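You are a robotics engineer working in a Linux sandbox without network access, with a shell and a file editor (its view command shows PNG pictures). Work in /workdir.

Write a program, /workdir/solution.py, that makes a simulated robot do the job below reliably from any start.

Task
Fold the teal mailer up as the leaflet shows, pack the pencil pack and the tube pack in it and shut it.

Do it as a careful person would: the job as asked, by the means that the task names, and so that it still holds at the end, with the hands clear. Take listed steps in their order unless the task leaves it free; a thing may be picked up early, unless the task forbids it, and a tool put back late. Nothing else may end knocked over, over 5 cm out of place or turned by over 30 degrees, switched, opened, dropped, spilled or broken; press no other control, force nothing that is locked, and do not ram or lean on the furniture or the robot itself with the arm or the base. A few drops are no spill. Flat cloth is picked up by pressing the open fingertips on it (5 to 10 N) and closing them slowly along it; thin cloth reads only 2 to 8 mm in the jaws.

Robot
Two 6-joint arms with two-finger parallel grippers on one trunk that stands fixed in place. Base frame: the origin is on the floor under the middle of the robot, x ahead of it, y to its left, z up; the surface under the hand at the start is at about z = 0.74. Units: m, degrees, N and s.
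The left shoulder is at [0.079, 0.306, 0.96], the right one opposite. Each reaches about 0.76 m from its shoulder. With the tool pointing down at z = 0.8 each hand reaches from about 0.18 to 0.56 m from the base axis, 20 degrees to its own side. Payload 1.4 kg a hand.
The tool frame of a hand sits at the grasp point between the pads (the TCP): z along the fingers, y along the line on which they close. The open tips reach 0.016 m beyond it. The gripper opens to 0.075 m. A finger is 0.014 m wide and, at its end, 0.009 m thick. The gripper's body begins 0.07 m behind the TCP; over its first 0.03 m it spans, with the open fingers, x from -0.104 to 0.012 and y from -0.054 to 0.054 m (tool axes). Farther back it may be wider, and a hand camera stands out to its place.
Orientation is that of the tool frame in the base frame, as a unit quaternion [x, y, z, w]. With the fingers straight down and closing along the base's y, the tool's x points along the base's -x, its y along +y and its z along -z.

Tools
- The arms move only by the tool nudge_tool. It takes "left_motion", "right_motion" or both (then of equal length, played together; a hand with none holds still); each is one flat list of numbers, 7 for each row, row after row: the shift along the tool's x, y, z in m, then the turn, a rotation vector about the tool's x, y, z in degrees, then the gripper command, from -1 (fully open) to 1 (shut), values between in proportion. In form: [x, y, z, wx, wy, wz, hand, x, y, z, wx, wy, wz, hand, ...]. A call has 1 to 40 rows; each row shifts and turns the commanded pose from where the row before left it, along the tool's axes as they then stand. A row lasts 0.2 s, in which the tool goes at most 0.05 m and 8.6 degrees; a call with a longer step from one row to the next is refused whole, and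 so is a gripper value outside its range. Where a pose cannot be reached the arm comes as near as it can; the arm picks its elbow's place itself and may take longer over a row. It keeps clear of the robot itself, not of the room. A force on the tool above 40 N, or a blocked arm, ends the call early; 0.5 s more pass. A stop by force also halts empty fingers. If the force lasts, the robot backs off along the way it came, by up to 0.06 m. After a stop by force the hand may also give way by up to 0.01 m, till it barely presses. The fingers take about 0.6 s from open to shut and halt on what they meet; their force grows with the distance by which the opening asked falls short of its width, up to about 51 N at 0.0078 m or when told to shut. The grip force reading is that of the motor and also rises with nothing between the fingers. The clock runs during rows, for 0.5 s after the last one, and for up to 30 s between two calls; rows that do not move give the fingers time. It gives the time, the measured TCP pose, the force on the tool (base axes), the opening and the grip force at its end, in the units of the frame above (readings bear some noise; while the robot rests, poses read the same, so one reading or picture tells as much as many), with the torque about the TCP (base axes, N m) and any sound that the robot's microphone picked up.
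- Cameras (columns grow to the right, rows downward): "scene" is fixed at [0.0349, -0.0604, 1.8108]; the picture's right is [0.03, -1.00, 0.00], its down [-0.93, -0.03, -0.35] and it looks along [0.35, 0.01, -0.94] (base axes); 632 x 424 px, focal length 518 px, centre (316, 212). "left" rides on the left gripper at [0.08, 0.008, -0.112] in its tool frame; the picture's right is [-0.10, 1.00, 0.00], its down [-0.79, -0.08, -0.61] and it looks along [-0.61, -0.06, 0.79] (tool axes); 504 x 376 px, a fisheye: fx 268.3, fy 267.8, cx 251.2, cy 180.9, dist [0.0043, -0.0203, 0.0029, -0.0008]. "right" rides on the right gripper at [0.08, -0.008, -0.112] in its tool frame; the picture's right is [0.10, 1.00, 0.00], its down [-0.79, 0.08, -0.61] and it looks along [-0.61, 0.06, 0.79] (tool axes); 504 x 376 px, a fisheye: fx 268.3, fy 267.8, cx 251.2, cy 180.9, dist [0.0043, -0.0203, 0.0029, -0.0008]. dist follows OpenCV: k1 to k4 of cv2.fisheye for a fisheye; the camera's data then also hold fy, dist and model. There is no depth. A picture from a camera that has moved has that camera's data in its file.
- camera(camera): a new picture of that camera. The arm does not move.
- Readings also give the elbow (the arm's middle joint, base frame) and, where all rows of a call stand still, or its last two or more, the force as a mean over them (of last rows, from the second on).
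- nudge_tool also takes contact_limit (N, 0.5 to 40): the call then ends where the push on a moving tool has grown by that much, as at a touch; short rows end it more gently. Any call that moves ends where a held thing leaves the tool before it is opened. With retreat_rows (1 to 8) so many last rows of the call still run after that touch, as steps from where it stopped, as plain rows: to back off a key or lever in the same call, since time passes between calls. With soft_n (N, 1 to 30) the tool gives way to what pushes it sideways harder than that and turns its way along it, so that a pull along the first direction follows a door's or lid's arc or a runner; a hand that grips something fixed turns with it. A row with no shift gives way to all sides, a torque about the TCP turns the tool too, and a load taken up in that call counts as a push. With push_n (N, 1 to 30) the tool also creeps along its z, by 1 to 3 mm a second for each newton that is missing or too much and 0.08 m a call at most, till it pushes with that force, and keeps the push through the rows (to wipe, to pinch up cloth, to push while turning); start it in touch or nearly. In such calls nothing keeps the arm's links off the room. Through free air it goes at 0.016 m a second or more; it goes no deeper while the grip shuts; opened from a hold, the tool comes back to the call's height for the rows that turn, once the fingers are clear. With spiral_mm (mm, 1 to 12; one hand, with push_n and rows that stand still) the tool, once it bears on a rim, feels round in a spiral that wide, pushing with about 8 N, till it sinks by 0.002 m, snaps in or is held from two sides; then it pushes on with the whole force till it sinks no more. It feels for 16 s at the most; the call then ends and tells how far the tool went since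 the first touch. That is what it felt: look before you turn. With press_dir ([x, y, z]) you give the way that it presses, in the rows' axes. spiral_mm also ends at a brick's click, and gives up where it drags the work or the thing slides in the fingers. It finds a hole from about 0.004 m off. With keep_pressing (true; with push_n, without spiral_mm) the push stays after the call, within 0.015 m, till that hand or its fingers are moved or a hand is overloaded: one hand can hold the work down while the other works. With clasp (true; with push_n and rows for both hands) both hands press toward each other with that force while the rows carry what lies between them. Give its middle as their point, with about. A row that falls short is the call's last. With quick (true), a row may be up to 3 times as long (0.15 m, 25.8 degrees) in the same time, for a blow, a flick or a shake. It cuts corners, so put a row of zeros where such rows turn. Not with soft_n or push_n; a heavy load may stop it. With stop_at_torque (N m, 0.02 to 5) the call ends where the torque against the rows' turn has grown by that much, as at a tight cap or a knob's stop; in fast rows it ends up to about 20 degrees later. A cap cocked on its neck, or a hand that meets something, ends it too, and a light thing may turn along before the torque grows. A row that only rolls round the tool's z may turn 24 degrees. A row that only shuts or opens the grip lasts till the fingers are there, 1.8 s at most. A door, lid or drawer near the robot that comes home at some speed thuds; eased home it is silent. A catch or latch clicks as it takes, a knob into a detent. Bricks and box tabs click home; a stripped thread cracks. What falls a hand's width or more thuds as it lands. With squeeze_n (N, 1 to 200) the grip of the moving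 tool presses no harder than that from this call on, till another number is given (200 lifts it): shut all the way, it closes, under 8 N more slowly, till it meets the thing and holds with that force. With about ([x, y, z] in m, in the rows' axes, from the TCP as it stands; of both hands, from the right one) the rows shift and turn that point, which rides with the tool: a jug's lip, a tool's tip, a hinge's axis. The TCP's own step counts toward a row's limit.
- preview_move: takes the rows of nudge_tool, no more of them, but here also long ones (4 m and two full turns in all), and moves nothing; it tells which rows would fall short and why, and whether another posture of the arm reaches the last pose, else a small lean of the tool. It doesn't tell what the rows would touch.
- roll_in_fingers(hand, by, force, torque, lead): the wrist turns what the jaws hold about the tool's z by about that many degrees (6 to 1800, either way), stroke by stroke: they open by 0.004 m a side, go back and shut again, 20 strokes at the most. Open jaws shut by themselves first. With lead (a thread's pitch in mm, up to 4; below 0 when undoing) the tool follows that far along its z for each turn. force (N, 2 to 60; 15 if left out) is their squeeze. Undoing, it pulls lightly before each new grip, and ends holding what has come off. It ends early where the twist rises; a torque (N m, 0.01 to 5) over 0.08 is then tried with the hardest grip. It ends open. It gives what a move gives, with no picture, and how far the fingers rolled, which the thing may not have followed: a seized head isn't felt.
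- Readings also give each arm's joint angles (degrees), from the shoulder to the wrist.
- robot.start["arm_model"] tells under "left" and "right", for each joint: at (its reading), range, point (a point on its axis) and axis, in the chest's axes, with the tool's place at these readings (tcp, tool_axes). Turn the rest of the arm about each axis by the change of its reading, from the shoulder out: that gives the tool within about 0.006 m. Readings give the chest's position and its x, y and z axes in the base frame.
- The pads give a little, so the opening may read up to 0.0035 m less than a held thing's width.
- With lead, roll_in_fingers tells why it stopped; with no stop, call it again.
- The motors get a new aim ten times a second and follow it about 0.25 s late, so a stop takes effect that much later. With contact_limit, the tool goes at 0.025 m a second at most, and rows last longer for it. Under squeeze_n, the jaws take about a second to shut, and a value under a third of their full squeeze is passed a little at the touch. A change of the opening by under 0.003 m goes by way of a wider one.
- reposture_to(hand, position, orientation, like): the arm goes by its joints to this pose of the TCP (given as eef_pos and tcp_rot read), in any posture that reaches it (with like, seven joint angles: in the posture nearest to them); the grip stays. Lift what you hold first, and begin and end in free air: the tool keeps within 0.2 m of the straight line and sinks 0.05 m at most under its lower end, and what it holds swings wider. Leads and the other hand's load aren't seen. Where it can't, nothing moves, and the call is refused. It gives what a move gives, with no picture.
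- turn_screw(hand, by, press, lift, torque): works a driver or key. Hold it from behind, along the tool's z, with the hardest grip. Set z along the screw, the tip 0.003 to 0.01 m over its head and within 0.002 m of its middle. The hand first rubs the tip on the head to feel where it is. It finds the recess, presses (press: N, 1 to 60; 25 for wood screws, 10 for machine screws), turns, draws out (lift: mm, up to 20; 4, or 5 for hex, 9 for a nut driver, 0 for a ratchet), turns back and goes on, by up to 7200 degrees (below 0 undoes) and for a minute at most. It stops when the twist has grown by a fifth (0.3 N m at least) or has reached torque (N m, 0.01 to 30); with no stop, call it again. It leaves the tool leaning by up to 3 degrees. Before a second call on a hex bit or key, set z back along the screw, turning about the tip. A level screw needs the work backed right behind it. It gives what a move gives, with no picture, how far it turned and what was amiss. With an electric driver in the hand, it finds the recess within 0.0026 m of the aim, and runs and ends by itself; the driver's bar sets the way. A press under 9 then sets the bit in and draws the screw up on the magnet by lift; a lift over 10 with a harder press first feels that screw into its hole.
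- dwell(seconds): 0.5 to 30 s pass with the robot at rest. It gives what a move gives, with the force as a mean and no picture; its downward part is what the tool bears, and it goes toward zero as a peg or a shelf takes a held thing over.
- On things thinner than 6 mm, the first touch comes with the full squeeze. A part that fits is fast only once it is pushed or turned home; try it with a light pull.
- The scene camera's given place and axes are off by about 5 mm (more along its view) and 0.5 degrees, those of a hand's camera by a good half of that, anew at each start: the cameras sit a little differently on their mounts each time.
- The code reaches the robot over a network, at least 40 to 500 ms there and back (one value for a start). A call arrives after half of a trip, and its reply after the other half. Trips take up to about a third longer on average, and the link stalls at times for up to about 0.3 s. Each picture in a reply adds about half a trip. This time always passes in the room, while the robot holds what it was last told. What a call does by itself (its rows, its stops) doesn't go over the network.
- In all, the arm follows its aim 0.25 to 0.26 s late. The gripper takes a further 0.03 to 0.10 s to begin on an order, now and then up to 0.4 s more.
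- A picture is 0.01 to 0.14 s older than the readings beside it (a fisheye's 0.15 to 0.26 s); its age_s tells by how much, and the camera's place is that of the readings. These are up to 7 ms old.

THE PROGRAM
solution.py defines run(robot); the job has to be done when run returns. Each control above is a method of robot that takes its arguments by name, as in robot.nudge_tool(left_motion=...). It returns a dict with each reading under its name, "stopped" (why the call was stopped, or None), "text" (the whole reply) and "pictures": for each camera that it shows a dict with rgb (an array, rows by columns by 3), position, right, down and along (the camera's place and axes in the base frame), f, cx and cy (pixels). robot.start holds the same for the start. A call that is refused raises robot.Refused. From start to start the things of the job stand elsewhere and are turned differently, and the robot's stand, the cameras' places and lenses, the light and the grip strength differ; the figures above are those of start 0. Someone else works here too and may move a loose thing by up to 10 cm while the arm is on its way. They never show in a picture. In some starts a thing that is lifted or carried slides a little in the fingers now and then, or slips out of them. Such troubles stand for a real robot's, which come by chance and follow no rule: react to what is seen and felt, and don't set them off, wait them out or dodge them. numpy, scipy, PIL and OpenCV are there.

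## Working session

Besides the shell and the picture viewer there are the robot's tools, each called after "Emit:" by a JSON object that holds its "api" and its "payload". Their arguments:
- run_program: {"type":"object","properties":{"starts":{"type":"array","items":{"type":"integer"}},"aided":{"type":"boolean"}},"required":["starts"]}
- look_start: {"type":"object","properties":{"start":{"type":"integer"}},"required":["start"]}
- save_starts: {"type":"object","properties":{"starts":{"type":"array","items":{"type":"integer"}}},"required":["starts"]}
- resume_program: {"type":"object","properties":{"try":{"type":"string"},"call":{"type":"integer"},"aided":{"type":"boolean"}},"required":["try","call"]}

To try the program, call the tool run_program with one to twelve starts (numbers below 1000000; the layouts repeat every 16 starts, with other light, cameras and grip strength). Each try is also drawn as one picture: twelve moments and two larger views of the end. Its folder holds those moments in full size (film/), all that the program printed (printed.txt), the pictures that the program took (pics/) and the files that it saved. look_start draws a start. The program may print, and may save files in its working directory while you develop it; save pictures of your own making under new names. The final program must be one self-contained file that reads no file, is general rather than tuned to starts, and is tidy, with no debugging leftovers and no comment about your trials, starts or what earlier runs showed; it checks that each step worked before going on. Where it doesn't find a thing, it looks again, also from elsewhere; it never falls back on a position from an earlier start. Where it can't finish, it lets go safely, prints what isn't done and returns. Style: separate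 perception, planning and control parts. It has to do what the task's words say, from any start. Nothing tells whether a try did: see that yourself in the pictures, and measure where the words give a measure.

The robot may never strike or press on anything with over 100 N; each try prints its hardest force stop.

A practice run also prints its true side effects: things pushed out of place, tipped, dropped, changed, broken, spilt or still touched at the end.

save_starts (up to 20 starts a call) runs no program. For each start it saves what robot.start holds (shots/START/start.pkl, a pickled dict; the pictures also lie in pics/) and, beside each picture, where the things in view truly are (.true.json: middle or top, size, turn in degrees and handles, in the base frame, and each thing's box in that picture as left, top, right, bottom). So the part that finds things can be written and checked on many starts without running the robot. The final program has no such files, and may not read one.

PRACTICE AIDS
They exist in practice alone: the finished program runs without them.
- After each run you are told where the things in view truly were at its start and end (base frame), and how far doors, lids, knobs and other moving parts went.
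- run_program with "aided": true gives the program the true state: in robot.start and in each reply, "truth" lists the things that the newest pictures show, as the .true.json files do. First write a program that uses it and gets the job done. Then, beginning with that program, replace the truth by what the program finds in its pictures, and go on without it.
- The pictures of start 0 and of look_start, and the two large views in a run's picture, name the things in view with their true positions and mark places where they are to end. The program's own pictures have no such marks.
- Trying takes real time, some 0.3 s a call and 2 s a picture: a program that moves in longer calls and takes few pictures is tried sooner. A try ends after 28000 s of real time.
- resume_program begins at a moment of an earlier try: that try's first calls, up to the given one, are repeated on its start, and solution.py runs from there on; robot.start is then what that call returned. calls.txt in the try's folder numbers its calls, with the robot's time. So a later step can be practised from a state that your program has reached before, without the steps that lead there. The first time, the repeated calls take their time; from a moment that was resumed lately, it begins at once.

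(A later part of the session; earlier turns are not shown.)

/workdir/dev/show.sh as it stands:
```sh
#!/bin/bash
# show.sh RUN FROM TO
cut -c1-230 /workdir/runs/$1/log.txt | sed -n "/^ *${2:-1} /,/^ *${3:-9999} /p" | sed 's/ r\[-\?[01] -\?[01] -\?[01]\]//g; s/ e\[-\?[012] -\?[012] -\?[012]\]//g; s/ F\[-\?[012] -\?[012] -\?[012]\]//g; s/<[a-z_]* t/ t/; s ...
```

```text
truly, at the end (base frame, m): teal mailer middle [0.403, 0.045, 0.741], turned -80.0 degrees; pencil pack middle [0.404, 0.036, 0.751], turned -80.0 degrees; teal mailer inside top [0.407, 0.046, 0.743], turned -80.0 degrees; tube pack middle [0.405, 0.034, 0.768], turned 99.0 degrees; teal mailer left wall top middle [0.388, 0.129, 0.799], turned to 94.8 degrees (shut 90.0, open 0.0); teal mailer left outer wall middle [0.388, 0.132, 0.771], turned to 89.5 degrees (shut 90.0, open 0.0); teal mailer left lid wing middle [0.391, 0.116, 0.777], turned to 103.3 degrees (shut 90.0, open 0.0); teal mailer right wall top middle [0.417, -0.039, 0.8], turned to 85.2 degrees (shut 90.0, open 0.0); teal mailer lid middle [0.403, 0.045, 0.797], turned to 91.2 degrees (shut 90.0, open 0.0); teal mailer right outer wall middle [0.418, -0.042, 0.771], turned to 89.5 degrees (shut 90.0, open 0.0); teal mailer right inner wall middle [0.416, -0.035, 0.772], turned to 94.0 degrees (shut 90.0, open 0.0); teal mailer front wall middle [0.351, 0.036, 0.77], turned to 89.1 degrees (shut 90.0, open 0.0); teal mailer tuck flap middle [0.354, 0.037, 0.77], turned to 88.4 degrees (shut 90.0, open 0.0); teal mailer back wall middle [0.453, 0.054, 0.771], turned to 91.3 degrees (shut 90.0, open 0.0)
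truly, parts that move: teal mailer right inner wall turns from 90 (shut) to 0 (open) degrees: -0 at the start, -0 to 104.3 on the way, 94 at the end; teal mailer right front ear turns from 90 (shut) to 0 (open) degrees: -0 at the start, -7.5 to 170.2 on the way, 89.4 at the end; teal mailer right wall top turns from 90 (shut) to 0 (open) degrees: -0 at the start, -0 to 98.7 on the way, 85.2 at the end; teal mailer right outer wall turns from 90 (shut) to 0 (open) degrees: -0 at the start, -0 to 90.4 on the way, 89.5 at the end; teal mailer left inner wall turns from 90 (shut) to 0 (open) degrees: -0 at the start, -0 to 110 on the way, 84.4 at the end; teal mailer front wall turns from 90 (shut) to 0 (open) degrees: 0 at the start, -0.7 to 142.4 on the way, 89.1 at the end; teal mailer left wall top turns from 90 (shut) to 0 (open) degrees: -0 at the start, -0 to 99.4 on the way, 94.8 at the end; teal mailer right back ear turns from 90 (shut) to 0 (open) degrees: 0 at the start, -78.8 to 169.8 on the way, 89.5 at the end
call 7 plan:24<bring [364 -69 -70]  pen[457 299 748 68 0] tub[619 -341 748 -15 0]
Setback while trying to stand the front wall: no hand can carry the mailer from where it lies
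END 0@0 1@7 2@89 3@126 4@178 5@217 6@230 7@244 n 299 t807 wall1486 [403 45 -80] back=91* be+=90* be-=89* front=89 fe+=89 fe-=89* in+=94 in-=84 lid=91 out+=90 out-=90 top+=85 top-=95 tuck=88 wing+=96 wing-=103 pen[9 -1 11 -0 0]in tub[11 0 28 -1 0]in

start 125: the program ran to its end; ended at 891 s after 337 calls; force stops 1, the hardest at 40 N; side effects: none; picture: runs/091_start125/film.png
truly, at the start (base frame, m): teal mailer middle [0.47, -0.169, 0.741], turned 135.0 degrees; pencil pack middle [0.485, 0.175, 0.748], turned -83.0 degrees; teal mailer inside top [0.467, -0.172, 0.743], turned 135.0 degrees; tube pack middle [0.61, -0.422, 0.748], turned -37.0 degrees; teal mailer right inner wall middle [0.341, -0.041, 0.741], turned to -0.0 degrees (shut 90.0, open 0.0); teal mailer right wall top middle [0.364, -0.063, 0.741], turned to -0.0 degrees (shut 90.0, open 0.0); teal mailer right outer wall middle [0.386, -0.086, 0.741], turned to -0.0 degrees (shut 90.0, open 0.0); teal mailer tuck flap middle [0.304, -0.335, 0.741], turned to -0.0 degrees (shut 90.0, open 0.0); teal mailer right front ear middle [0.449, -0.037, 0.741], turned to -0.0 degrees (shut 90.0, open 0.0); teal mailer right back ear middle [0.338, -0.149, 0.741], turned to 0.0 degrees (shut 90.0, open 0.0); teal mailer right lid wing middle [0.287, -0.213, 0.741], turned to 0.0 degrees (shut 90.0, open 0.0); teal mailer left lid wing middle [0.426, -0.351, 0.741], turned to 0.0 degrees (shut 90.0, open 0.0); teal mailer lid middle [0.357, -0.282, 0.741], turned to -0.0 degrees (shut 90.0, open 0.0); teal mailer front wall middle [0.526, -0.112, 0.741], turned to 0.0 degrees (shut 90.0, open 0.0); teal mailer back wall middle [0.413, -0.226, 0.741], turned to -0.0 degrees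 (shut 90.0, open 0.0); teal mailer left back ear middle [0.49, -0.301, 0.741], turned to 0.0 degrees (shut 90.0, open 0.0)
truly, at the end (base frame, m): teal mailer middle [0.4, 0.048, 0.741], turned -79.0 degrees; pencil pack middle [0.4, 0.048, 0.751], turned -79.0 degrees; teal mailer inside top [0.404, 0.048, 0.743], turned -79.0 degrees; tube pack middle [0.4, 0.036, 0.768], turned 100.0 degrees; teal mailer left wall top middle [0.383, 0.131, 0.799], turned to 94.9 degrees (shut 90.0, open 0.0); teal mailer left outer wall middle [0.383, 0.134, 0.771], turned to 89.5 degrees (shut 90.0, open 0.0); teal mailer left inner wall middle [0.384, 0.127, 0.771], turned to 84.4 degrees (shut 90.0, open 0.0); teal mailer left lid wing middle [0.387, 0.118, 0.777], turned to 103.3 degrees (shut 90.0, open 0.0); teal mailer lid middle [0.4, 0.048, 0.797], turned to 91.0 degrees (shut 90.0, open 0.0); teal mailer right wall top middle [0.417, -0.036, 0.799], turned to 91.5 degrees (shut 90.0, open 0.0); teal mailer front wall middle [0.349, 0.037, 0.77], turned to 89.1 degrees (shut 90.0, open 0.0); teal mailer tuck flap middle [0.352, 0.038, 0.77], turned to 88.5 degrees (shut 90.0, open 0.0); teal mailer back wall middle [0.45, 0.057, 0.771], turned to 91.3 degrees (shut 90.0, open 0.0); teal mailer right outer wall middle [0.417, -0.039, 0.771], turned to 89.5 degrees (shut 90.0, open 0.0); teal mailer right inner wall middle [0.416, -0.032, 0.771], turned to 87.8 degrees (shut 90.0, open 0.0)
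truly, parts that move: teal mailer right inner wall turns from 90 (shut) to 0 (open) degrees: -0 at the start, -0.1 to 111 on the way, 87.8 at the end; teal mailer right wall top turns from 90 (shut) to 0 (open) degrees: -0 at the start, -0.1 to 99.4 on the way, 91.5 at the end; teal mailer right outer wall turns from 90 (shut) to 0 (open) degrees: -0 at the start, -2 to 90.5 on the way, 89.5 at the end; teal mailer tuck flap turns from 90 (shut) to 0 (open) degrees: -0 at the start, -0.2 to 124.6 on the way, 88.5 at the end; teal mailer right front ear turns from 90 (shut) to 0 (open) degrees: -0 at the start, -10.7 to 171.9 on the way, 89.4 at the end; teal mailer right back ear turns from 90 (shut) to 0 (open) degrees: 0 at the start, -78.8 to 169.6 on the way, 89.5 at the end; teal mailer right lid wing turns from 90 (shut) to 0 (open) degrees: 0 at the start, -0.2 to 172 on the way, 96.6 at the end; teal mailer left lid wing turns from 90 (shut) to 0 (open) degrees: 0 at the start, 0 to 172 on the way, 103.3 at the end
call 261 take:30<stow [369 2 -88] back=88* be+=89 be-=89 front=89* fe+=89 fe-=89 in+=88 in-=91 lid=-41* out+=90 out-=90 top+=92 top-=89 tuck=12* pen[-1 1 11 -1 0]in tub[684 -398 748 -41 0]
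Setback while trying to put the tube pack in: the tube pack is not in the jaws
END 0@0 1@4 2@102 3@150 4@202 5@241 6@255 7@282 n 337 t891 wall1514 [400 48 -79] back=91 be+=90* be-=90 front=89 fe+=89 fe-=89 in+=88* in-=84 lid=91 out+=90* out-=90 top+=92 top-=95 tuck=88 wing+=97* wing-=103 pen[0 -0 11 -0 0]in tub[12 -2 28 -1 0]in

start 126: the program ran to its end; ended at 920 s after 342 calls; force stops 0; side effects: none; picture: runs/091_start126/film.png
truly, at the start (base frame, m): teal mailer middle [0.467, -0.059, 0.741], turned 139.0 degrees; pencil pack middle [0.339, 0.201, 0.748], turned -173.0 degrees; teal mailer inside top [0.464, -0.063, 0.743], turned 139.0 degrees; tube pack middle [0.526, -0.356, 0.748], turned 163.0 degrees; teal mailer right inner wall middle [0.329, 0.058, 0.741], turned to -0.0 degrees (shut 90.0, open 0.0); teal mailer right wall top middle [0.353, 0.038, 0.741], turned to -0.0 degrees (shut 90.0, open 0.0); teal mailer right outer wall middle [0.377, 0.017, 0.741], turned to -0.0 degrees (shut 90.0, open 0.0); teal mailer right back ear middle [0.334, -0.05, 0.741], turned to 0.0 degrees (shut 90.0, open 0.0); teal mailer right lid wing middle [0.288, -0.117, 0.741], turned to 0.0 degrees (shut 90.0, open 0.0); teal mailer right front ear middle [0.436, 0.07, 0.741], turned to -0.0 degrees (shut 90.0, open 0.0); teal mailer back wall middle [0.414, -0.121, 0.741], turned to -0.0 degrees (shut 90.0, open 0.0); teal mailer lid middle [0.363, -0.181, 0.741], turned to -0.0 degrees (shut 90.0, open 0.0); teal mailer front wall middle [0.519, 0.001, 0.741], turned to 0.0 degrees (shut 90.0, open 0.0); teal mailer tuck flap middle [0.314, -0.238, 0.741], turned to -0.0 degrees (shut 90.0, open 0.0); teal mailer left back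 ear middle [0.497, -0.189, 0.741], turned to 0.0 degrees (shut 90.0, open 0.0); teal mailer left lid wing middle [0.437, -0.245, 0.741], turned to 0.0 degrees (shut 90.0, open 0.0)
truly, at the end (base frame, m): teal mailer middle [0.4, 0.047, 0.741], turned -79.0 degrees; pencil pack middle [0.4, 0.042, 0.751], turned 100.0 degrees; teal mailer inside top [0.404, 0.047, 0.743], turned -79.0 degrees; tube pack middle [0.403, 0.037, 0.768], turned -80.0 degrees; teal mailer left wall top middle [0.384, 0.13, 0.799], turned to 93.1 degrees (shut 90.0, open 0.0); teal mailer left outer wall middle [0.384, 0.134, 0.771], turned to 89.5 degrees (shut 90.0, open 0.0); teal mailer left inner wall middle [0.385, 0.127, 0.771], turned to 86.1 degrees (shut 90.0, open 0.0); teal mailer left lid wing middle [0.387, 0.118, 0.777], turned to 103.3 degrees (shut 90.0, open 0.0); teal mailer right wall top middle [0.417, -0.037, 0.8], turned to 85.4 degrees (shut 90.0, open 0.0); teal mailer lid middle [0.401, 0.047, 0.798], turned to 90.6 degrees (shut 90.0, open 0.0); teal mailer right outer wall middle [0.417, -0.04, 0.771], turned to 89.5 degrees (shut 90.0, open 0.0); teal mailer tuck flap middle [0.352, 0.037, 0.771], turned to 89.0 degrees (shut 90.0, open 0.0); teal mailer front wall middle [0.349, 0.037, 0.77], turned to 89.1 degrees (shut 90.0, open 0.0); teal mailer right inner wall middle [0.416, -0.033, 0.772], turned to 93.9 degrees (shut 90.0, open 0.0); teal mailer back wall middle [0.45, 0.056, 0.771], turned to 91.3 degrees (shut 90.0, open 0.0)
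truly, parts that move: teal mailer right inner wall turns from 90 (shut) to 0 (open) degrees: -0 at the start, -0 to 97.8 on the way, 93.9 at the end; teal mailer right wall top turns from 90 (shut) to 0 (open) degrees: -0 at the start, -0 to 99.2 on the way, 85.4 at the end; teal mailer right outer wall turns from 90 (shut) to 0 (open) degrees: -0 at the start, -0 to 90.5 on the way, 89.5 at the end; teal mailer right back ear turns from 90 (shut) to 0 (open) degrees: 0 at the start, -78.8 to 172 on the way, 89.5 at the end; teal mailer right lid wing turns from 90 (shut) to 0 (open) degrees: 0 at the start, 0 to 172 on the way, 96.8 at the end; teal mailer right front ear turns from 90 (shut) to 0 (open) degrees: -0 at the start, -11.2 to 168.7 on the way, 89.4 at the end; teal mailer back wall turns from 90 (shut) to 0 (open) degrees: -0 at the start, -0.3 to 163.3 on the way, 91.3 at the end; teal mailer lid turns from 90 (shut) to 0 (open) degrees: -0 at the start, -78.7 to 90.6 on the way, 90.6 at the end
END 0@0 1@8 2@134 3@158 4@210 5@259 6@273 7@287 n 342 t920 wall1541 [400 47 -79] back=91* be+=90* be-=90 front=89 fe+=89 fe-=89 in+=94* in-=86 lid=91 out+=90 out-=90 top+=85 top-=93 tuck=89 wing+=97* wing-=103 pen[5 -1 11 -1 0]in tub[10 1 28 -1 0]in

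start 127: the program ran to its end; ended at 856 s after 339 calls; force stops 0; side effects: none; picture: runs/091_start127/film.png
truly, at the start (base frame, m): teal mailer middle [0.437, -0.029, 0.741], turned 108.0 degrees; pencil pack middle [0.243, 0.261, 0.748], turned 123.0 degrees; teal mailer inside top [0.433, -0.03, 0.743], turned 108.0 degrees; tube pack middle [0.362, -0.258, 0.748], turned 140.0 degrees; teal mailer left lid wing middle [0.315, -0.171, 0.741], turned to 0.0 degrees (shut 90.0, open 0.0); teal mailer lid middle [0.285, -0.078, 0.741], turned to -0.0 degrees (shut 90.0, open 0.0); teal mailer right lid wing middle [0.255, 0.015, 0.741], turned to 0.0 degrees (shut 90.0, open 0.0); teal mailer right back ear middle [0.328, 0.049, 0.741], turned to 0.0 degrees (shut 90.0, open 0.0); teal mailer tuck flap middle [0.214, -0.101, 0.741], turned to -0.0 degrees (shut 90.0, open 0.0); teal mailer left back ear middle [0.395, -0.155, 0.741], turned to 0.0 degrees (shut 90.0, open 0.0); teal mailer back wall middle [0.36, -0.054, 0.741], turned to -0.0 degrees (shut 90.0, open 0.0); teal mailer right inner wall middle [0.381, 0.144, 0.741], turned to -0.0 degrees (shut 90.0, open 0.0); teal mailer right wall top middle [0.39, 0.114, 0.741], turned to -0.0 degrees (shut 90.0, open 0.0); teal mailer right outer wall middle [0.4, 0.083, 0.741], turned to -0.0 degrees (shut 90.0, open 0.0); teal mailer left outer wall middle [0.473, -0.14, 0.741], turned to -0.0 degrees (shut 90.0, open 0.0); teal mailer left wall top middle [0.483, -0.171, 0.741], turned to -0.0 degrees (shut 90.0, open 0.0)
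truly, at the end (base frame, m): teal mailer middle [0.399, 0.045, 0.741], turned -83.0 degrees; pencil pack middle [0.399, 0.046, 0.751], turned 98.0 degrees; teal mailer inside top [0.403, 0.045, 0.743], turned -83.0 degrees; tube pack middle [0.398, 0.038, 0.768], turned -83.0 degrees; teal mailer left wall top middle [0.389, 0.129, 0.8], turned to 82.5 degrees (shut 90.0, open 0.0); teal mailer left outer wall middle [0.388, 0.133, 0.771], turned to 89.6 degrees (shut 90.0, open 0.0); teal mailer left inner wall middle [0.389, 0.126, 0.772], turned to 96.7 degrees (shut 90.0, open 0.0); teal mailer left lid wing middle [0.391, 0.117, 0.778], turned to 103.3 degrees (shut 90.0, open 0.0); teal mailer lid middle [0.399, 0.045, 0.798], turned to 90.1 degrees (shut 90.0, open 0.0); teal mailer right wall top middle [0.409, -0.04, 0.8], turned to 81.5 degrees (shut 90.0, open 0.0); teal mailer tuck flap middle [0.35, 0.039, 0.772], turned to 89.5 degrees (shut 90.0, open 0.0); teal mailer front wall middle [0.347, 0.039, 0.77], turned to 89.1 degrees (shut 90.0, open 0.0); teal mailer right outer wall middle [0.409, -0.043, 0.771], turned to 89.6 degrees (shut 90.0, open 0.0); teal mailer right inner wall middle [0.409, -0.036, 0.772], turned to 97.7 degrees (shut 90.0, open 0.0); teal mailer back wall middle [0.449, 0.051, 0.771], turned to 91.3 degrees (shut 90.0, open 0.0)
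truly, parts that move: teal mailer left lid wing turns from 90 (shut) to 0 (open) degrees: 0 at the start, 0 to 172 on the way, 103.3 at the end; teal mailer lid turns from 90 (shut) to 0 (open) degrees: -0 at the start, -77.1 to 90.2 on the way, 90.1 at the end; teal mailer right lid wing turns from 90 (shut) to 0 (open) degrees: 0 at the start, -0.2 to 172 on the way, 96.5 at the end; teal mailer right back ear turns from 90 (shut) to 0 (open) degrees: 0 at the start, -76.9 to 172 on the way, 89.5 at the end; teal mailer tuck flap turns from 90 (shut) to 0 (open) degrees: -0 at the start, -0.1 to 123.6 on the way, 89.5 at the end; teal mailer left back ear turns from 90 (shut) to 0 (open) degrees: 0 at the start, -76.9 to 169 on the way, 89.5 at the end; teal mailer back wall turns from 90 (shut) to 0 (open) degrees: -0 at the start, -0.2 to 162.9 on the way, 91.3 at the end; teal mailer right inner wall turns from 90 (shut) to 0 (open) degrees: -0 at the start, -0 to 110.7 on the way, 97.7 at the end
call 256 stow:11<put_in [382 11 -87] back=86 be+=89 be-=89* front=88 fe+=89 fe-=89* in+=98 in-=97 lid=-41 out+=90 out-=90* top+=81 top-=82 tuck=12 wing-=22* pen[-2 2 11 1 0]in tub[391 -170 748 -88 0]
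Setback while trying to put the tube pack in: stopped in row 24 (right hand): the held thing left the tool; the commanded pose is now the measured one
END 0@0 1@4 2@92 3@129 4@193 5@232 6@246 7@284 n 339 t856 wall1514 [399 45 -83] back=91 be+=90* be-=90* front=89 fe+=90* fe-=90* in+=98 in-=97 lid=90 out+=90 out-=90 top+=82 top-=82 tuck=90 wing+=96 wing-=103 pen[-1 0 11 1 0]in tub[7 -2 28 -0 0]in

start 128: the program ran to its end; ended at 911 s after 340 calls; force stops 0; side effects: none; picture: runs/091_start128/film.png
truly, at the start (base frame, m): teal mailer middle [0.343, -0.154, 0.741], turned -101.0 degrees; pencil pack middle [0.491, 0.234, 0.748], turned 89.0 degrees; teal mailer inside top [0.347, -0.155, 0.743], turned -101.0 degrees; tube pack middle [0.56, -0.453, 0.748], turned -72.0 degrees; teal mailer right inner wall middle [0.307, -0.332, 0.741], turned to -0.0 degrees (shut 90.0, open 0.0); teal mailer right wall top middle [0.313, -0.301, 0.741], turned to -0.0 degrees (shut 90.0, open 0.0); teal mailer right outer wall middle [0.32, -0.269, 0.741], turned to -0.0 degrees (shut 90.0, open 0.0); teal mailer right front ear middle [0.244, -0.244, 0.741], turned to -0.0 degrees (shut 90.0, open 0.0); teal mailer right back ear middle [0.399, -0.275, 0.741], turned to 0.0 degrees (shut 90.0, open 0.0); teal mailer left inner wall middle [0.379, 0.024, 0.741], turned to -0.0 degrees (shut 90.0, open 0.0); teal mailer right lid wing middle [0.48, -0.282, 0.741], turned to 0.0 degrees (shut 90.0, open 0.0)
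truly, at the end (base frame, m): teal mailer middle [0.385, 0.045, 0.741], turned -79.0 degrees; pencil pack middle [0.384, 0.04, 0.751], turned 101.0 degrees; teal mailer inside top [0.389, 0.045, 0.743], turned -79.0 degrees; tube pack middle [0.383, 0.032, 0.768], turned 100.0 degrees; teal mailer left wall top middle [0.368, 0.128, 0.799], turned to 91.1 degrees (shut 90.0, open 0.0); teal mailer left outer wall middle [0.368, 0.131, 0.771], turned to 89.5 degrees (shut 90.0, open 0.0); teal mailer left lid wing middle [0.372, 0.116, 0.777], turned to 103.3 degrees (shut 90.0, open 0.0); teal mailer right wall top middle [0.402, -0.039, 0.799], turned to 92.3 degrees (shut 90.0, open 0.0); teal mailer lid middle [0.385, 0.045, 0.797], turned to 91.0 degrees (shut 90.0, open 0.0); teal mailer right outer wall middle [0.403, -0.042, 0.771], turned to 89.5 degrees (shut 90.0, open 0.0); teal mailer tuck flap middle [0.337, 0.035, 0.77], turned to 88.5 degrees (shut 90.0, open 0.0); teal mailer front wall middle [0.334, 0.034, 0.77], turned to 89.1 degrees (shut 90.0, open 0.0); teal mailer right inner wall middle [0.401, -0.035, 0.771], turned to 87.0 degrees (shut 90.0, open 0.0); teal mailer back wall middle [0.435, 0.055, 0.771], turned to 91.3 degrees (shut 90.0, open 0.0)
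truly, parts that move: teal mailer right inner wall turns from 90 (shut) to 0 (open) degrees: -0 at the start, -0.1 to 108.4 on the way, 87 at the end; teal mailer right wall top turns from 90 (shut) to 0 (open) degrees: -0 at the start, -0.1 to 98.6 on the way, 92.3 at the end; teal mailer right outer wall turns from 90 (shut) to 0 (open) degrees: -0 at the start, -0 to 90.4 on the way, 89.5 at the end; teal mailer right front ear turns from 90 (shut) to 0 (open) degrees: -0 at the start, -10.3 to 171.9 on the way, 89.4 at the end; teal mailer right back ear turns from 90 (shut) to 0 (open) degrees: 0 at the start, -78.8 to 170.1 on the way, 89.5 at the end; teal mailer left inner wall turns from 90 (shut) to 0 (open) degrees: -0 at the start, -0 to 107.8 on the way, 88.1 at the end; teal mailer right lid wing turns from 90 (shut) to 0 (open) degrees: 0 at the start, 0 to 172 on the way, 96.5 at the end; teal mailer front wall turns from 90 (shut) to 0 (open) degrees: 0 at the start, 0 to 142.5 on the way, 89.1 at the end
call 249 take:30<stow [372 12 -88] back=88 be+=89* be-=89 front=89 fe+=89 fe-=89* in+=87* in-=89 lid=-42 out+=90* out-=90 top+=93 top-=90 tuck=14 pen[469 346 748 -180 0] tub[560 -453 748 -72 0]
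Setback while trying to put the pencil pack in: the pencil pack is not in the jaws
END 0@0 1@7 2@128 3@152 4@204 5@243 6@270 7@285 n 340 t910 wall1559 [385 45 -79] back=91* be+=90* be-=90 front=89 fe+=89 fe-=89* in+=87 in-=88 lid=91 out+=90 out-=90 top+=92 top-=91 tuck=88 wing+=96* wing-=103 pen[5 -2 11 -0 0]in tub[12 -4 28 -1 0]in

start 129: the program ran to its end; ended at 815 s after 293 calls; force stops 0; side effects: none; picture: runs/091_start129/film.png
truly, at the start (base frame, m): teal mailer middle [0.432, 0.087, 0.741], turned -90.0 degrees; pencil pack middle [0.622, 0.324, 0.748], turned 5.0 degrees; teal mailer inside top [0.436, 0.087, 0.743], turned -90.0 degrees; tube pack middle [0.609, -0.161, 0.748], turned 160.0 degrees; teal mailer left inner wall middle [0.431, 0.268, 0.741], turned to -0.0 degrees (shut 90.0, open 0.0); teal mailer left wall top middle [0.431, 0.237, 0.741], turned to -0.0 degrees (shut 90.0, open 0.0); teal mailer left front ear middle [0.352, 0.194, 0.741], turned to -0.0 degrees (shut 90.0, open 0.0); teal mailer right inner wall middle [0.433, -0.094, 0.741], turned to -0.0 degrees (shut 90.0, open 0.0); teal mailer left outer wall middle [0.431, 0.204, 0.741], turned to -0.0 degrees (shut 90.0, open 0.0)
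truly, at the end (base frame, m): teal mailer middle [0.394, 0.045, 0.741], turned -78.0 degrees; pencil pack middle [0.392, 0.046, 0.751], turned -79.0 degrees; teal mailer inside top [0.398, 0.046, 0.743], turned -78.0 degrees; tube pack middle [0.397, 0.038, 0.768], turned -79.0 degrees; teal mailer left wall top middle [0.377, 0.129, 0.799], turned to 94.6 degrees (shut 90.0, open 0.0); teal mailer left outer wall middle [0.376, 0.132, 0.771], turned to 89.6 degrees (shut 90.0, open 0.0); teal mailer left lid wing middle [0.38, 0.116, 0.777], turned to 103.3 degrees (shut 90.0, open 0.0); teal mailer right wall top middle [0.412, -0.038, 0.8], turned to 87.6 degrees (shut 90.0, open 0.0); teal mailer lid middle [0.395, 0.046, 0.797], turned to 91.1 degrees (shut 90.0, open 0.0); teal mailer right outer wall middle [0.412, -0.041, 0.771], turned to 89.5 degrees (shut 90.0, open 0.0); teal mailer right inner wall middle [0.411, -0.034, 0.772], turned to 91.7 degrees (shut 90.0, open 0.0); teal mailer front wall middle [0.343, 0.035, 0.77], turned to 89.1 degrees (shut 90.0, open 0.0); teal mailer tuck flap middle [0.346, 0.035, 0.77], turned to 88.5 degrees (shut 90.0, open 0.0); teal mailer back wall middle [0.444, 0.056, 0.771], turned to 91.3 degrees (shut 90.0, open 0.0)
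truly, parts that move: teal mailer left inner wall turns from 90 (shut) to 0 (open) degrees: -0 at the start, -0 to 108.8 on the way, 84.7 at the end; teal mailer left wall top turns from 90 (shut) to 0 (open) degrees: -0 at the start, -0 to 98.7 on the way, 94.6 at the end; teal mailer left front ear turns from 90 (shut) to 0 (open) degrees: -0 at the start, -9.1 to 172 on the way, 89.4 at the end; teal mailer right inner wall turns from 90 (shut) to 0 (open) degrees: -0 at the start, -0 to 111.3 on the way, 91.7 at the end; teal mailer left outer wall turns from 90 (shut) to 0 (open) degrees: -0 at the start, -0 to 90.5 on the way, 89.6 at the end; teal mailer front wall turns from 90 (shut) to 0 (open) degrees: 0 at the start, 0 to 142.1 on the way, 89.1 at the end; teal mailer left back ear turns from 90 (shut) to 0 (open) degrees: 0 at the start, -75.4 to 172 on the way, 89.5 at the end; teal mailer right wall top turns from 90 (shut) to 0 (open) degrees: -0 at the start, -0 to 97.7 on the way, 87.6 at the end
END 0@0 1@4 2@71 3@119 4@171 5@210 6@224 7@238 n 293 t814 wall1456 [394 45 -78] back=91* be+=90* be-=90 front=89 fe+=89 fe-=89 in+=92 in-=85 lid=91 out+=90 out-=90 top+=88 top-=95 tuck=88* wing+=97* wing-=103 pen[-1 -2 11 -1 0]in tub[7 1 28 -1 0]in

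start 130: the program ran to its end; ended at 822 s after 301 calls; force stops 0; side effects: none; picture: runs/091_start130/film.png
truly, at the start (base frame, m): teal mailer middle [0.414, -0.002, 0.741], turned 67.0 degrees; pencil pack middle [0.414, 0.299, 0.748], turned 69.0 degrees; teal mailer inside top [0.411, -0.001, 0.743], turned 67.0 degrees; tube pack middle [0.459, -0.219, 0.748], turned 69.0 degrees; teal mailer left inner wall middle [0.345, -0.17, 0.741], turned to -0.0 degrees (shut 90.0, open 0.0); teal mailer left wall top middle [0.357, -0.141, 0.741], turned to -0.0 degrees (shut 90.0, open 0.0); teal mailer left outer wall middle [0.369, -0.111, 0.741], turned to -0.0 degrees (shut 90.0, open 0.0); teal mailer left front ear middle [0.446, -0.132, 0.741], turned to -0.0 degrees (shut 90.0, open 0.0); teal mailer left back ear middle [0.3, -0.071, 0.741], turned to 0.0 degrees (shut 90.0, open 0.0); teal mailer left lid wing middle [0.229, -0.032, 0.741], turned to 0.0 degrees (shut 90.0, open 0.0); teal mailer front wall middle [0.489, -0.033, 0.741], turned to 0.0 degrees (shut 90.0, open 0.0); teal mailer back wall middle [0.34, 0.028, 0.741], turned to -0.0 degrees (shut 90.0, open 0.0); teal mailer lid middle [0.267, 0.059, 0.741], turned to -0.0 degrees (shut 90.0, open 0.0); teal mailer right front ear middle [0.529, 0.066, 0.741], turned to -0.0 degrees (shut 90.0, open 0.0); teal mailer right outer wall middle [0.459, 0.106, 0.741], turned to -0.0 degrees (shut 90.0, open 0.0); teal mailer right back ear middle [0.383, 0.127, 0.741], turned to 0.0 degrees (shut 90.0, open 0.0)
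truly, at the end (base frame, m): teal mailer middle [0.393, 0.033, 0.741], turned -91.0 degrees; pencil pack middle [0.394, 0.035, 0.751], turned -91.0 degrees; teal mailer inside top [0.397, 0.033, 0.743], turned -91.0 degrees; tube pack middle [0.395, 0.024, 0.768], turned 88.0 degrees; teal mailer left wall top middle [0.393, 0.118, 0.799], turned to 91.3 degrees (shut 90.0, open 0.0); teal mailer left outer wall middle [0.393, 0.122, 0.771], turned to 89.5 degrees (shut 90.0, open 0.0); teal mailer left lid wing middle [0.394, 0.105, 0.778], turned to 103.3 degrees (shut 90.0, open 0.0); teal mailer right wall top middle [0.392, -0.052, 0.8], turned to 83.3 degrees (shut 90.0, open 0.0); teal mailer right outer wall middle [0.392, -0.055, 0.771], turned to 89.6 degrees (shut 90.0, open 0.0); teal mailer lid middle [0.393, 0.033, 0.799], turned to 89.6 degrees (shut 90.0, open 0.0); teal mailer right inner wall middle [0.392, -0.048, 0.772], turned to 95.9 degrees (shut 90.0, open 0.0); teal mailer tuck flap middle [0.344, 0.034, 0.773], turned to 89.9 degrees (shut 90.0, open 0.0); teal mailer front wall middle [0.341, 0.034, 0.77], turned to 89.3 degrees (shut 90.0, open 0.0); teal mailer back wall middle [0.444, 0.033, 0.771], turned to 91.1 degrees (shut 90.0, open 0.0)
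truly, parts that move: teal mailer left inner wall turns from 90 (shut) to 0 (open) degrees: -0 at the start, -0.1 to 101.6 on the way, 88 at the end; teal mailer left wall top turns from 90 (shut) to 0 (open) degrees: -0 at the start, -0.2 to 99.3 on the way, 91.3 at the end; teal mailer left outer wall turns from 90 (shut) to 0 (open) degrees: -0 at the start, -0 to 90.5 on the way, 89.5 at the end; teal mailer left front ear turns from 90 (shut) to 0 (open) degrees: -0 at the start, -11.3 to 165.9 on the way, 89.4 at the end; teal mailer left back ear turns from 90 (shut) to 0 (open) degrees: 0 at the start, -78.8 to 171.7 on the way, 89.5 at the end; teal mailer left lid wing turns from 90 (shut) to 0 (open) degrees: 0 at the start, -0.6 to 172 on the way, 103.3 at the end; teal mailer front wall turns from 90 (shut) to 0 (open) degrees: 0 at the start, 0 to 143.5 on the way, 89.3 at the end; teal mailer back wall turns from 90 (shut) to 0 (open) degrees: -0 at the start, -0.1 to 163.5 on the way, 91.1 at the end
END 0@0 1@4 2@81 3@118 4@180 5@219 6@232 7@246 n 301 t822 wall1437 [393 33 -91] back=91* be+=90* be-=90 front=89* fe+=89 fe-=89 in+=96 in-=88 lid=90 out+=90 out-=90 top+=83 top-=91 tuck=90* wing+=96 wing-=103 pen[-2 1 11 -0 0]in tub[9 2 28 -1 0]in

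start 131: the program ran to its end; ended at 800 s after 292 calls; force stops 0; side effects: none; picture: runs/091_start131/film.png
truly, at the start (base frame, m): teal mailer middle [0.352, -0.003, 0.741], turned -92.0 degrees; pencil pack middle [0.392, 0.351, 0.748], turned 69.0 degrees; teal mailer inside top [0.356, -0.003, 0.743], turned -92.0 degrees; tube pack middle [0.495, -0.21, 0.748], turned 126.0 degrees; teal mailer left front ear middle [0.276, 0.107, 0.741], turned to -0.0 degrees (shut 90.0, open 0.0); teal mailer left wall top middle [0.356, 0.147, 0.741], turned to -0.0 degrees (shut 90.0, open 0.0); teal mailer left inner wall middle [0.357, 0.178, 0.741], turned to -0.0 degrees (shut 90.0, open 0.0); teal mailer left outer wall middle [0.356, 0.114, 0.741], turned to -0.0 degrees (shut 90.0, open 0.0); teal mailer left back ear middle [0.434, 0.102, 0.741], turned to 0.0 degrees (shut 90.0, open 0.0); teal mailer front wall middle [0.272, -0.001, 0.741], turned to 0.0 degrees (shut 90.0, open 0.0); teal mailer back wall middle [0.433, -0.005, 0.741], turned to -0.0 degrees (shut 90.0, open 0.0); teal mailer left lid wing middle [0.515, 0.09, 0.741], turned to 0.0 degrees (shut 90.0, open 0.0); teal mailer right inner wall middle [0.347, -0.184, 0.741], turned to -0.0 degrees (shut 90.0, open 0.0); teal mailer right front ear middle [0.27, -0.108, 0.741], turned to -0.0 degrees (shut 90.0, open 0.0); teal mailer lid middle [0.511, -0.008, 0.741], turned to -0.0 degrees (shut 90.0, open 0.0); teal mailer right outer wall middle [0.349, -0.121, 0.741], turned to -0.0 degrees (shut 90.0, open 0.0)
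truly, at the end (base frame, m): teal mailer middle [0.403, 0.038, 0.741], turned -75.0 degrees; pencil pack middle [0.401, 0.037, 0.751], turned -77.0 degrees; teal mailer inside top [0.407, 0.039, 0.743], turned -75.0 degrees; tube pack middle [0.406, 0.027, 0.768], turned -76.0 degrees; teal mailer left wall top middle [0.381, 0.121, 0.8], turned to 89.7 degrees (shut 90.0, open 0.0); teal mailer left outer wall middle [0.38, 0.124, 0.771], turned to 89.5 degrees (shut 90.0, open 0.0); teal mailer left inner wall middle [0.382, 0.117, 0.771], turned to 89.5 degrees (shut 90.0, open 0.0); teal mailer left lid wing middle [0.385, 0.108, 0.777], turned to 103.3 degrees (shut 90.0, open 0.0); teal mailer lid middle [0.403, 0.038, 0.797], turned to 91.2 degrees (shut 90.0, open 0.0); teal mailer right wall top middle [0.425, -0.044, 0.799], turned to 93.4 degrees (shut 90.0, open 0.0); teal mailer back wall middle [0.452, 0.051, 0.771], turned to 91.3 degrees (shut 90.0, open 0.0); teal mailer tuck flap middle [0.356, 0.026, 0.77], turned to 88.4 degrees (shut 90.0, open 0.0); teal mailer front wall middle [0.353, 0.025, 0.77], turned to 89.1 degrees (shut 90.0, open 0.0); teal mailer right outer wall middle [0.426, -0.047, 0.771], turned to 89.5 degrees (shut 90.0, open 0.0); teal mailer right inner wall middle [0.424, -0.04, 0.771], turned to 85.8 degrees (shut 90.0, open 0.0)
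truly, parts that move: teal mailer left front ear turns from 90 (shut) to 0 (open) degrees: -0 at the start, -8.8 to 171.5 on the way, 89.4 at the end; teal mailer left wall top turns from 90 (shut) to 0 (open) degrees: -0 at the start, -0 to 98 on the way, 89.7 at the end; teal mailer left inner wall turns from 90 (shut) to 0 (open) degrees: -0 at the start, -0 to 108.7 on the way, 89.5 at the end; teal mailer left outer wall turns from 90 (shut) to 0 (open) degrees: -0 at the start, -0 to 90.5 on the way, 89.5 at the end; teal mailer left back ear turns from 90 (shut) to 0 (open) degrees: 0 at the start, -78.8 to 172 on the way, 89.5 at the end; teal mailer front wall turns from 90 (shut) to 0 (open) degrees: 0 at the start, -0.6 to 142.7 on the way, 89.1 at the end; teal mailer back wall turns from 90 (shut) to 0 (open) degrees: -0 at the start, -0.1 to 163.6 on the way, 91.3 at the end; teal mailer left lid wing turns from 90 (shut) to 0 (open) degrees: 0 at the start, 0 to 172 on the way, 103.3 at the end
END 0@0 1@4 2@81 3@118 4@170 5@209 6@223 7@237 n 292 t800 wall1459 [403 38 -75] back=91 be+=90* be-=90 front=89 fe+=89 fe-=89 in+=86* in-=90 lid=91 out+=90* out-=90 top+=93 top-=90 tuck=88 wing+=97* wing-=103 pen[0 -2 11 -2 0]in tub[11 0 28 -1 0]in

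start 134: the program ran to its end; ended at 808 s after 305 calls; force stops 0; side effects: none; picture: runs/091_start134/film.png
truly, at the start (base frame, m): teal mailer middle [0.419, -0.023, 0.742], turned -88.0 degrees; pencil pack middle [0.596, 0.212, 0.748], turned -102.0 degrees; teal mailer inside top [0.423, -0.023, 0.743], turned -88.0 degrees; tube pack middle [0.58, -0.294, 0.748], turned -120.0 degrees; teal mailer left inner wall middle [0.414, 0.158, 0.742], turned to 0.0 degrees (shut 90.0, open 0.0); teal mailer right inner wall middle [0.424, -0.204, 0.742], turned to 0.0 degrees (shut 90.0, open 0.0); teal mailer left wall top middle [0.415, 0.127, 0.742], turned to 0.0 degrees (shut 90.0, open 0.0); teal mailer right wall top middle [0.423, -0.173, 0.742], turned to 0.0 degrees (shut 90.0, open 0.0); teal mailer right front ear middle [0.343, -0.132, 0.742], turned to -0.0 degrees (shut 90.0, open 0.0); teal mailer left front ear middle [0.337, 0.082, 0.742], turned to -0.0 degrees (shut 90.0, open 0.0); teal mailer left outer wall middle [0.415, 0.095, 0.742], turned to -0.0 degrees (shut 90.0, open 0.0); teal mailer right outer wall middle [0.422, -0.14, 0.742], turned to -0.0 degrees (shut 90.0, open 0.0)
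truly, at the end (base frame, m): teal mailer middle [0.399, 0.031, 0.741], turned -90.0 degrees; pencil pack middle [0.397, 0.028, 0.751], turned -90.0 degrees; teal mailer inside top [0.403, 0.031, 0.743], turned -90.0 degrees; tube pack middle [0.398, 0.025, 0.768], turned -90.0 degrees; teal mailer left wall top middle [0.4, 0.117, 0.8], turned to 86.4 degrees (shut 90.0, open 0.0); teal mailer left outer wall middle [0.4, 0.12, 0.771], turned to 89.5 degrees (shut 90.0, open 0.0); teal mailer left inner wall middle [0.4, 0.113, 0.772], turned to 92.8 degrees (shut 90.0, open 0.0); teal mailer left lid wing middle [0.401, 0.103, 0.777], turned to 103.3 degrees (shut 90.0, open 0.0); teal mailer right wall top middle [0.399, -0.054, 0.8], turned to 89.3 degrees (shut 90.0, open 0.0); teal mailer right outer wall middle [0.399, -0.057, 0.771], turned to 89.5 degrees (shut 90.0, open 0.0); teal mailer lid middle [0.4, 0.031, 0.797], turned to 91.2 degrees (shut 90.0, open 0.0); teal mailer right inner wall middle [0.399, -0.05, 0.771], turned to 90.0 degrees (shut 90.0, open 0.0); teal mailer front wall middle [0.347, 0.032, 0.77], turned to 89.1 degrees (shut 90.0, open 0.0); teal mailer tuck flap middle [0.35, 0.032, 0.77], turned to 88.3 degrees (shut 90.0, open 0.0); teal mailer back wall middle [0.45, 0.031, 0.771], turned to 91.3 degrees (shut 90.0, open 0.0)
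truly, parts that move: teal mailer left inner wall turns from 90 (shut) to 0 (open) degrees: 0 at the start, 0 to 109.6 on the way, 92.8 at the end; teal mailer right inner wall turns from 90 (shut) to 0 (open) degrees: 0 at the start, 0 to 111.1 on the way, 90 at the end; teal mailer left wall top turns from 90 (shut) to 0 (open) degrees: 0 at the start, 0 to 98.6 on the way, 86.4 at the end; teal mailer right wall top turns from 90 (shut) to 0 (open) degrees: 0 at the start, 0 to 96.9 on the way, 89.3 at the end; teal mailer right front ear turns from 90 (shut) to 0 (open) degrees: -0 at the start, -10.3 to 171.9 on the way, 89.4 at the end; teal mailer left front ear turns from 90 (shut) to 0 (open) degrees: -0 at the start, -10.3 to 171.2 on the way, 89.4 at the end; teal mailer left outer wall turns from 90 (shut) to 0 (open) degrees: -0 at the start, -0 to 90.5 on the way, 89.5 at the end; teal mailer right outer wall turns from 90 (shut) to 0 (open) degrees: -0 at the start, -0 to 90.5 on the way, 89.5 at the end
call 10 take:30<set_aside [419 -23 -88]  pen[618 305 748 -102 0] tub[580 -294 748 -120 0]
Setback while trying to stand the front wall: the pencil pack is not in the jaws
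call 205 take:5<stow [370 9 -89] back=85 be+=89* be-=89 front=88 fe+=89* fe-=89 in+=90* in-=93 lid=-44 out+=90* out-=90 top+=90* top-=86 tuck=10 pen[618 305 748 -102 0] tub[404 -458 748 177 0]
Setback while trying to put the pencil pack in: the pencil pack cannot be gripped where it lies
END 0@0 1@4 2@74 3@111 4@163 5@202 6@236 7@250 n 305 t808 wall1458 [399 31 -90] back=91* be+=90* be-=90 front=89 fe+=89 fe-=89 in+=90 in-=93 lid=91 out+=90 out-=90 top+=89 top-=86 tuck=88* wing+=96* wing-=103 pen[3 -2 11 -0 0]in tub[6 -1 28 -0 0]in
```

```bash
cd /workdir; bash dev/show.sh 091_start121 312 375 | cut -c1-200
```

```text
312 lower:7 t812/1507 [394 33 -97] tuck=103 pen[-2 -1 11 -1 0]in tub[5 1 28 -0 0]in |R[3 30 162] e[3 16 11] r[3 0 -2] F[1 1 6] w0.0 g40 
313 lower:10 t814/1510 [396 36 -95] lid=30 tuck=109 pen[-2 -1 11 -1 0]in tub[5 0 28 -0 0]in |L[-65 20 107] e[-5 -0 -4] F[-1 4 0] w3.8 g58 |R[3 -11 138] e[3 15 14] r[3 1 -2] F[5 -4 8] w0.0 g40 
314 lower:10 t815/1513 [401 38 -94] lid=57 tuck=120 pen[-1 -1 11 -0 0]in tub[5 0 28 -0 0]in |L[-66 4 87] e[-6 3 -6] r[2 2 1] F[-3 5 1] w3.8 g58 |R[0 -32 96] e[0 14 8] r[3 0 -2] F[2 -4 5] w0.0 g40 
315 lower:10 t816/1515 [401 38 -94] lid=66 tuck=118 pen[-1 -1 11 -0 0]in tub[5 1 28 1 0]in |L[-65 -1 79] e[-5 2 -6] r[1 2 1] F[-1 6 3] w3.8 g58 |R[0 -36 81] e[0 13 8] r[2 0 -2] F[3 -3 5] w0.0 g40 
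316 lower:10 t817/1517 [402 38 -93]tilt1 in-=84 lid=70 top-=95 tuck=115 pen[-2 -1 13 -1 1]in tub[4 0 30 -0 1]in |L[-66 -2 75] e[-6 4 -2] r[0 1 2] F[-4 4 6] w3.8 g58 |R[-3 -38 73] e[-3 15 10] r[3 1 -2]
317 lower:17 t820/1521 [402 37 -93]tilt2 tuck=105 pen[-2 -1 14 -0 2]in tub[4 0 31 -0 2]in |L[-67 0 77] e[-7 6 -1] r[0 0 2] F[-2 0 4] w4.2 g58 |R[-1 -63 117] e[-1 1 -3] w0.0 g40 
318 lower:18 t822/1524 [401 38 -93]tilt1  pen[-1 -0 13 -1 1]in tub[5 1 30 -0 1]in |R[0 -33 100] e[0 -1 7] F[3 -1 12] w0.0 g39 
319 lower:19 t825/1529 [404 57 -82] front=85 tuck=100 wing-=103 pen[-2 -1 11 -1 0]in tub[4 0 28 -0 0]in |L[-127 -38 95] w12.6 
320 press_down:2 t827/1532 [402 55 -81] lid=89 tuck=90 pen[-2 -1 11 -1 0]in tub[4 1 28 -0 0]in |R[5 -46 64] F[1 -2 9] w0.0 g40 
321 press_down:3 t828/1533 [402 55 -81]  |R[6 -46 64] e[2 -3 1] F[2 -2 14] w0.0 g40 
322 press_down:4 t830/1536 [402 55 -81]  |R[4 -43 128] w0.0 g40 
323 retire:6 t836/1540 [402 55 -81]  |L[-359 -92 234] w75.2 
324 is_shut:4 t838/1541 [402 55 -81]  |R[161 1 77] e[1 1 -3] w74.7 
   325 CHOOSE right is_shut:6<shut [-20, -16, -70, -91, -96] n36 s0.79 a0.84 dM[10 -2 -2]
326 shut:8 t853/1564 [402 55 -81]  |R[-3 -35 112] e[-3 -3 -3] w0.0 g45 
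327 press_down:2 t855/1566 [402 55 -81] lid=91 tuck=88 |R[7 -46 59] e[7 -10 -6] r[-2 -2 -0] F[3 -2 13] w0.0 g45 
328 press_down:3 t856/1567 [402 55 -81]  |R[8 -46 58] e[8 -10 -4] r[-3 -2 -1] F[4 -2 17] w0.0 g45 
329 press_down:4 t859/1570 [403 56 -82]  pen[-2 -1 11 -0 0]in tub[4 1 28 1 0]in |R[-0 -36 127] e[-0 0 -3] w0.0 g45 
330 is_shut:4 t861/1571 [403 56 -82]  |R[161 2 77] e[1 2 -3] w74.8 
   331 CHOOSE right is_shut:6<shut [-13, -7, -72, -90, -97] n40 s0.83 a0.89 dM[9 1 -2]
332 shut:8 t874/1590 [403 56 -82]  |R[-1 -34 115] w0.1 g43 
333 press_down:2 t876/1591 [403 56 -82]  |R[9 -45 60] e[9 -9 -5] r[-3 -3 -1] F[4 -2 12] w0.1 g43 
334 press_down:3 t877/1592 [403 56 -82]  |R[9 -46 60] e[9 -10 -2] r[-3 -3 -1] F[3 -2 16] w0.1 g42 
335 press_down:4 t880/1595 [404 57 -82]  pen[-2 -1 11 -0 0]in tub[4 1 28 -0 0]in |R[-1 -36 126] e[-1 -0 -4] w0.1 g42 
336 is_shut:4 t882/1596 [404 57 -82]  |R[161 1 78] w74.9 
   337 CHOOSE right is_shut:6<shut [-13, -8, -71, -89, -96] n41 s0.86 a0.89 dM[9 2 -2]
338 shut:8 t893/1611 [404 57 -82]  |R[-1 -32 115] w0.0 g42 
339 press_down:2 t896/1614 [404 57 -82]  |R[9 -45 60] e[9 -9 -5] r[-2 -2 -1] F[4 -2 13] w0.0 g42 
340 press_down:3 t897/1615 [404 57 -82]  |R[10 -45 60] e[10 -9 -2] r[-2 -2 -1] F[3 -2 15] w0.0 g43 
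341 press_down:4 t899/1617 [405 58 -82]  pen[-1 -1 11 -1 0]in tub[5 1 28 -0 0]in |R[1 -38 127] e[1 -2 -3] w0.0 g42 
342 is_shut:4 t902/1618 [405 58 -82]  |R[160 2 79] w75.1 
   343 CHOOSE right is_shut:6<shut [-21, -15, -79, -99, -105] n38 s0.81 a0.87 dM[9 2 -2]
344 shut:8 t915/1636 [405 58 -82]  |R[-1 -32 117] w0.0 g40 
345 press_down:2 t917/1638 [405 58 -82]  pen[-1 -1 11 -1 0]in tub[4 1 28 -0 0]in |R[10 -47 61] e[10 -11 -4] r[-2 -2 -1] F[2 -1 12] w0.0 g40 
346 press_down:3 t918/1639 [405 58 -82]  |R[10 -47 60] e[10 -11 -2] r[-2 -2 -1] F[3 -4 14] w0.0 g40 
347 press_down:4 t921/1642 [406 59 -82]  pen[-2 -1 11 -1 0]in tub[4 1 28 -0 0]in |R[1 -36 127] e[1 -0 -3] w0.0 g40 
348 is_shut:4 t923/1644 [406 59 -82]  |R[158 -1 78] w74.8 
   349 CHOOSE right is_shut:6<shut [-13, -9, -70, -93, -99] n40 s0.84 a0.89 dM[9 1 -3]
350 shut:8 t938/1665 [406 59 -82]  |R[-3 -33 116] e[-3 -1 1] w0.0 g40 
351 press_down:2 t941/1667 [406 59 -82]  |R[8 -46 60] e[8 -10 -5] r[-2 -2 -0] F[4 -2 12] w0.0 g40 
352 press_down:3 t942/1668 [406 59 -82]  |R[8 -46 60] e[8 -10 -2] r[-2 -2 -1] F[3 -2 15] w0.0 g40 
353 press_down:4 t944/1670 [407 60 -82]  pen[-1 -1 11 -1 0]in tub[5 0 28 -0 0]in |R[0 -37 127] e[0 -1 -3] w0.0 g40 
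SETBACK shut:14 the lid does not stay shut
354 let_go:6 t947/1672 [407 60 -82]  |R[36 -49 206] w24.2 
355 retire:6 t952/1675 [407 60 -82]  |R[430 -148 234] w74.6 
356 retire:6 t954/1676 [407 60 -82]  |L[-229 -90 233] e[-0 -3 -1] w75.2 |R[308 -139 234] e[-2 -3 -2] w74.6 
   357 LOOK left survey:4 sound n28 s0.84 a0.93 dM[6 -3 -1] back 95/91 in+ 94/86 in- 94/84 lid 80/92 top+ 86/93 top- 85/95  5.8s
   358 LOOK right survey:4 BAD n19 s0.80 a0.85 dM[6 -4 -0] back 95/91 in+ 94/86 in- 94/84 lid 81/92 top- 85/95  7.0s
359 retire:6 t969/1698 [407 60 -82]  |L[-350 -57 236] w75.2 
360 is_shut:4 t972/1700 [407 60 -82]  |R[159 -1 78] w74.6 
   361 CHOOSE right is_shut:6<shut [-14, -7, -72, -94, -98] n39 s0.84 a0.89 dM[6 -3 -1]
362 shut:8 t987/1719 [407 60 -82]  |R[-1 -35 113] e[-1 -3 -2] w0.0 g44 
363 press_down:2 t990/1721 [407 60 -82]  |R[9 -47 60] e[9 -11 -5] r[-2 -3 -1] F[4 -2 12] w0.0 g43 
364 press_down:3 t990/1722 [407 60 -82]  |R[9 -47 59] e[9 -11 -3] r[-2 -3 -1] F[4 -2 16] w0.0 g43 
365 press_down:4 t993/1724 [408 61 -82]  pen[-0 -2 11 -1 0]in tub[5 1 28 -0 0]in |R[0 -37 125] e[0 -1 -5] w0.0 g42 
366 is_shut:4 t996/1725 [408 61 -82]  |R[160 -0 79] w75.0 
   367 CHOOSE right is_shut:6<shut [-13, -6, -71, -98, -99] n45 s0.88 a0.89 dM[9 -0 -3]
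368 shut:8 t1010/1743 [408 61 -82]  |R[-2 -31 114] w0.1 g43 
369 press_down:2 t1012/1746 [408 61 -82]  |R[9 -45 60] e[9 -9 -5] r[-2 -2 -1] F[4 -1 15] w0.1 g43 
370 press_down:3 t1013/1746 [408 61 -82]  |R[9 -46 60] e[9 -10 -2] r[-2 -3 -1] F[3 -2 16] w0.1 g42 
371 press_down:4 t1016/1749 [409 62 -83]  pen[1 -3 11 -0 0]in tub[5 1 28 -0 0]in |R[1 -36 126] e[1 0 -4] w0.1 g42 
372 is_shut:4 t1018/1750 [409 62 -83]  |R[162 -2 76] e[2 -2 -4] w74.8 
   373 CHOOSE right is_shut:6<shut [-17, -11, -74, -91, -100] n41 s0.86 a0.87 dM[8 1 -3]
374 shut:8 t1030/1766 [409 62 -83]  |R[1 -34 116] w0.0 g44 
375 press_down:2 t1032/1768 [409 62 -83]  |R[10 -46 60] e[10 -10 -5] r[-2 -2 -1] F[4 -3 14] w0.0 g44 
```

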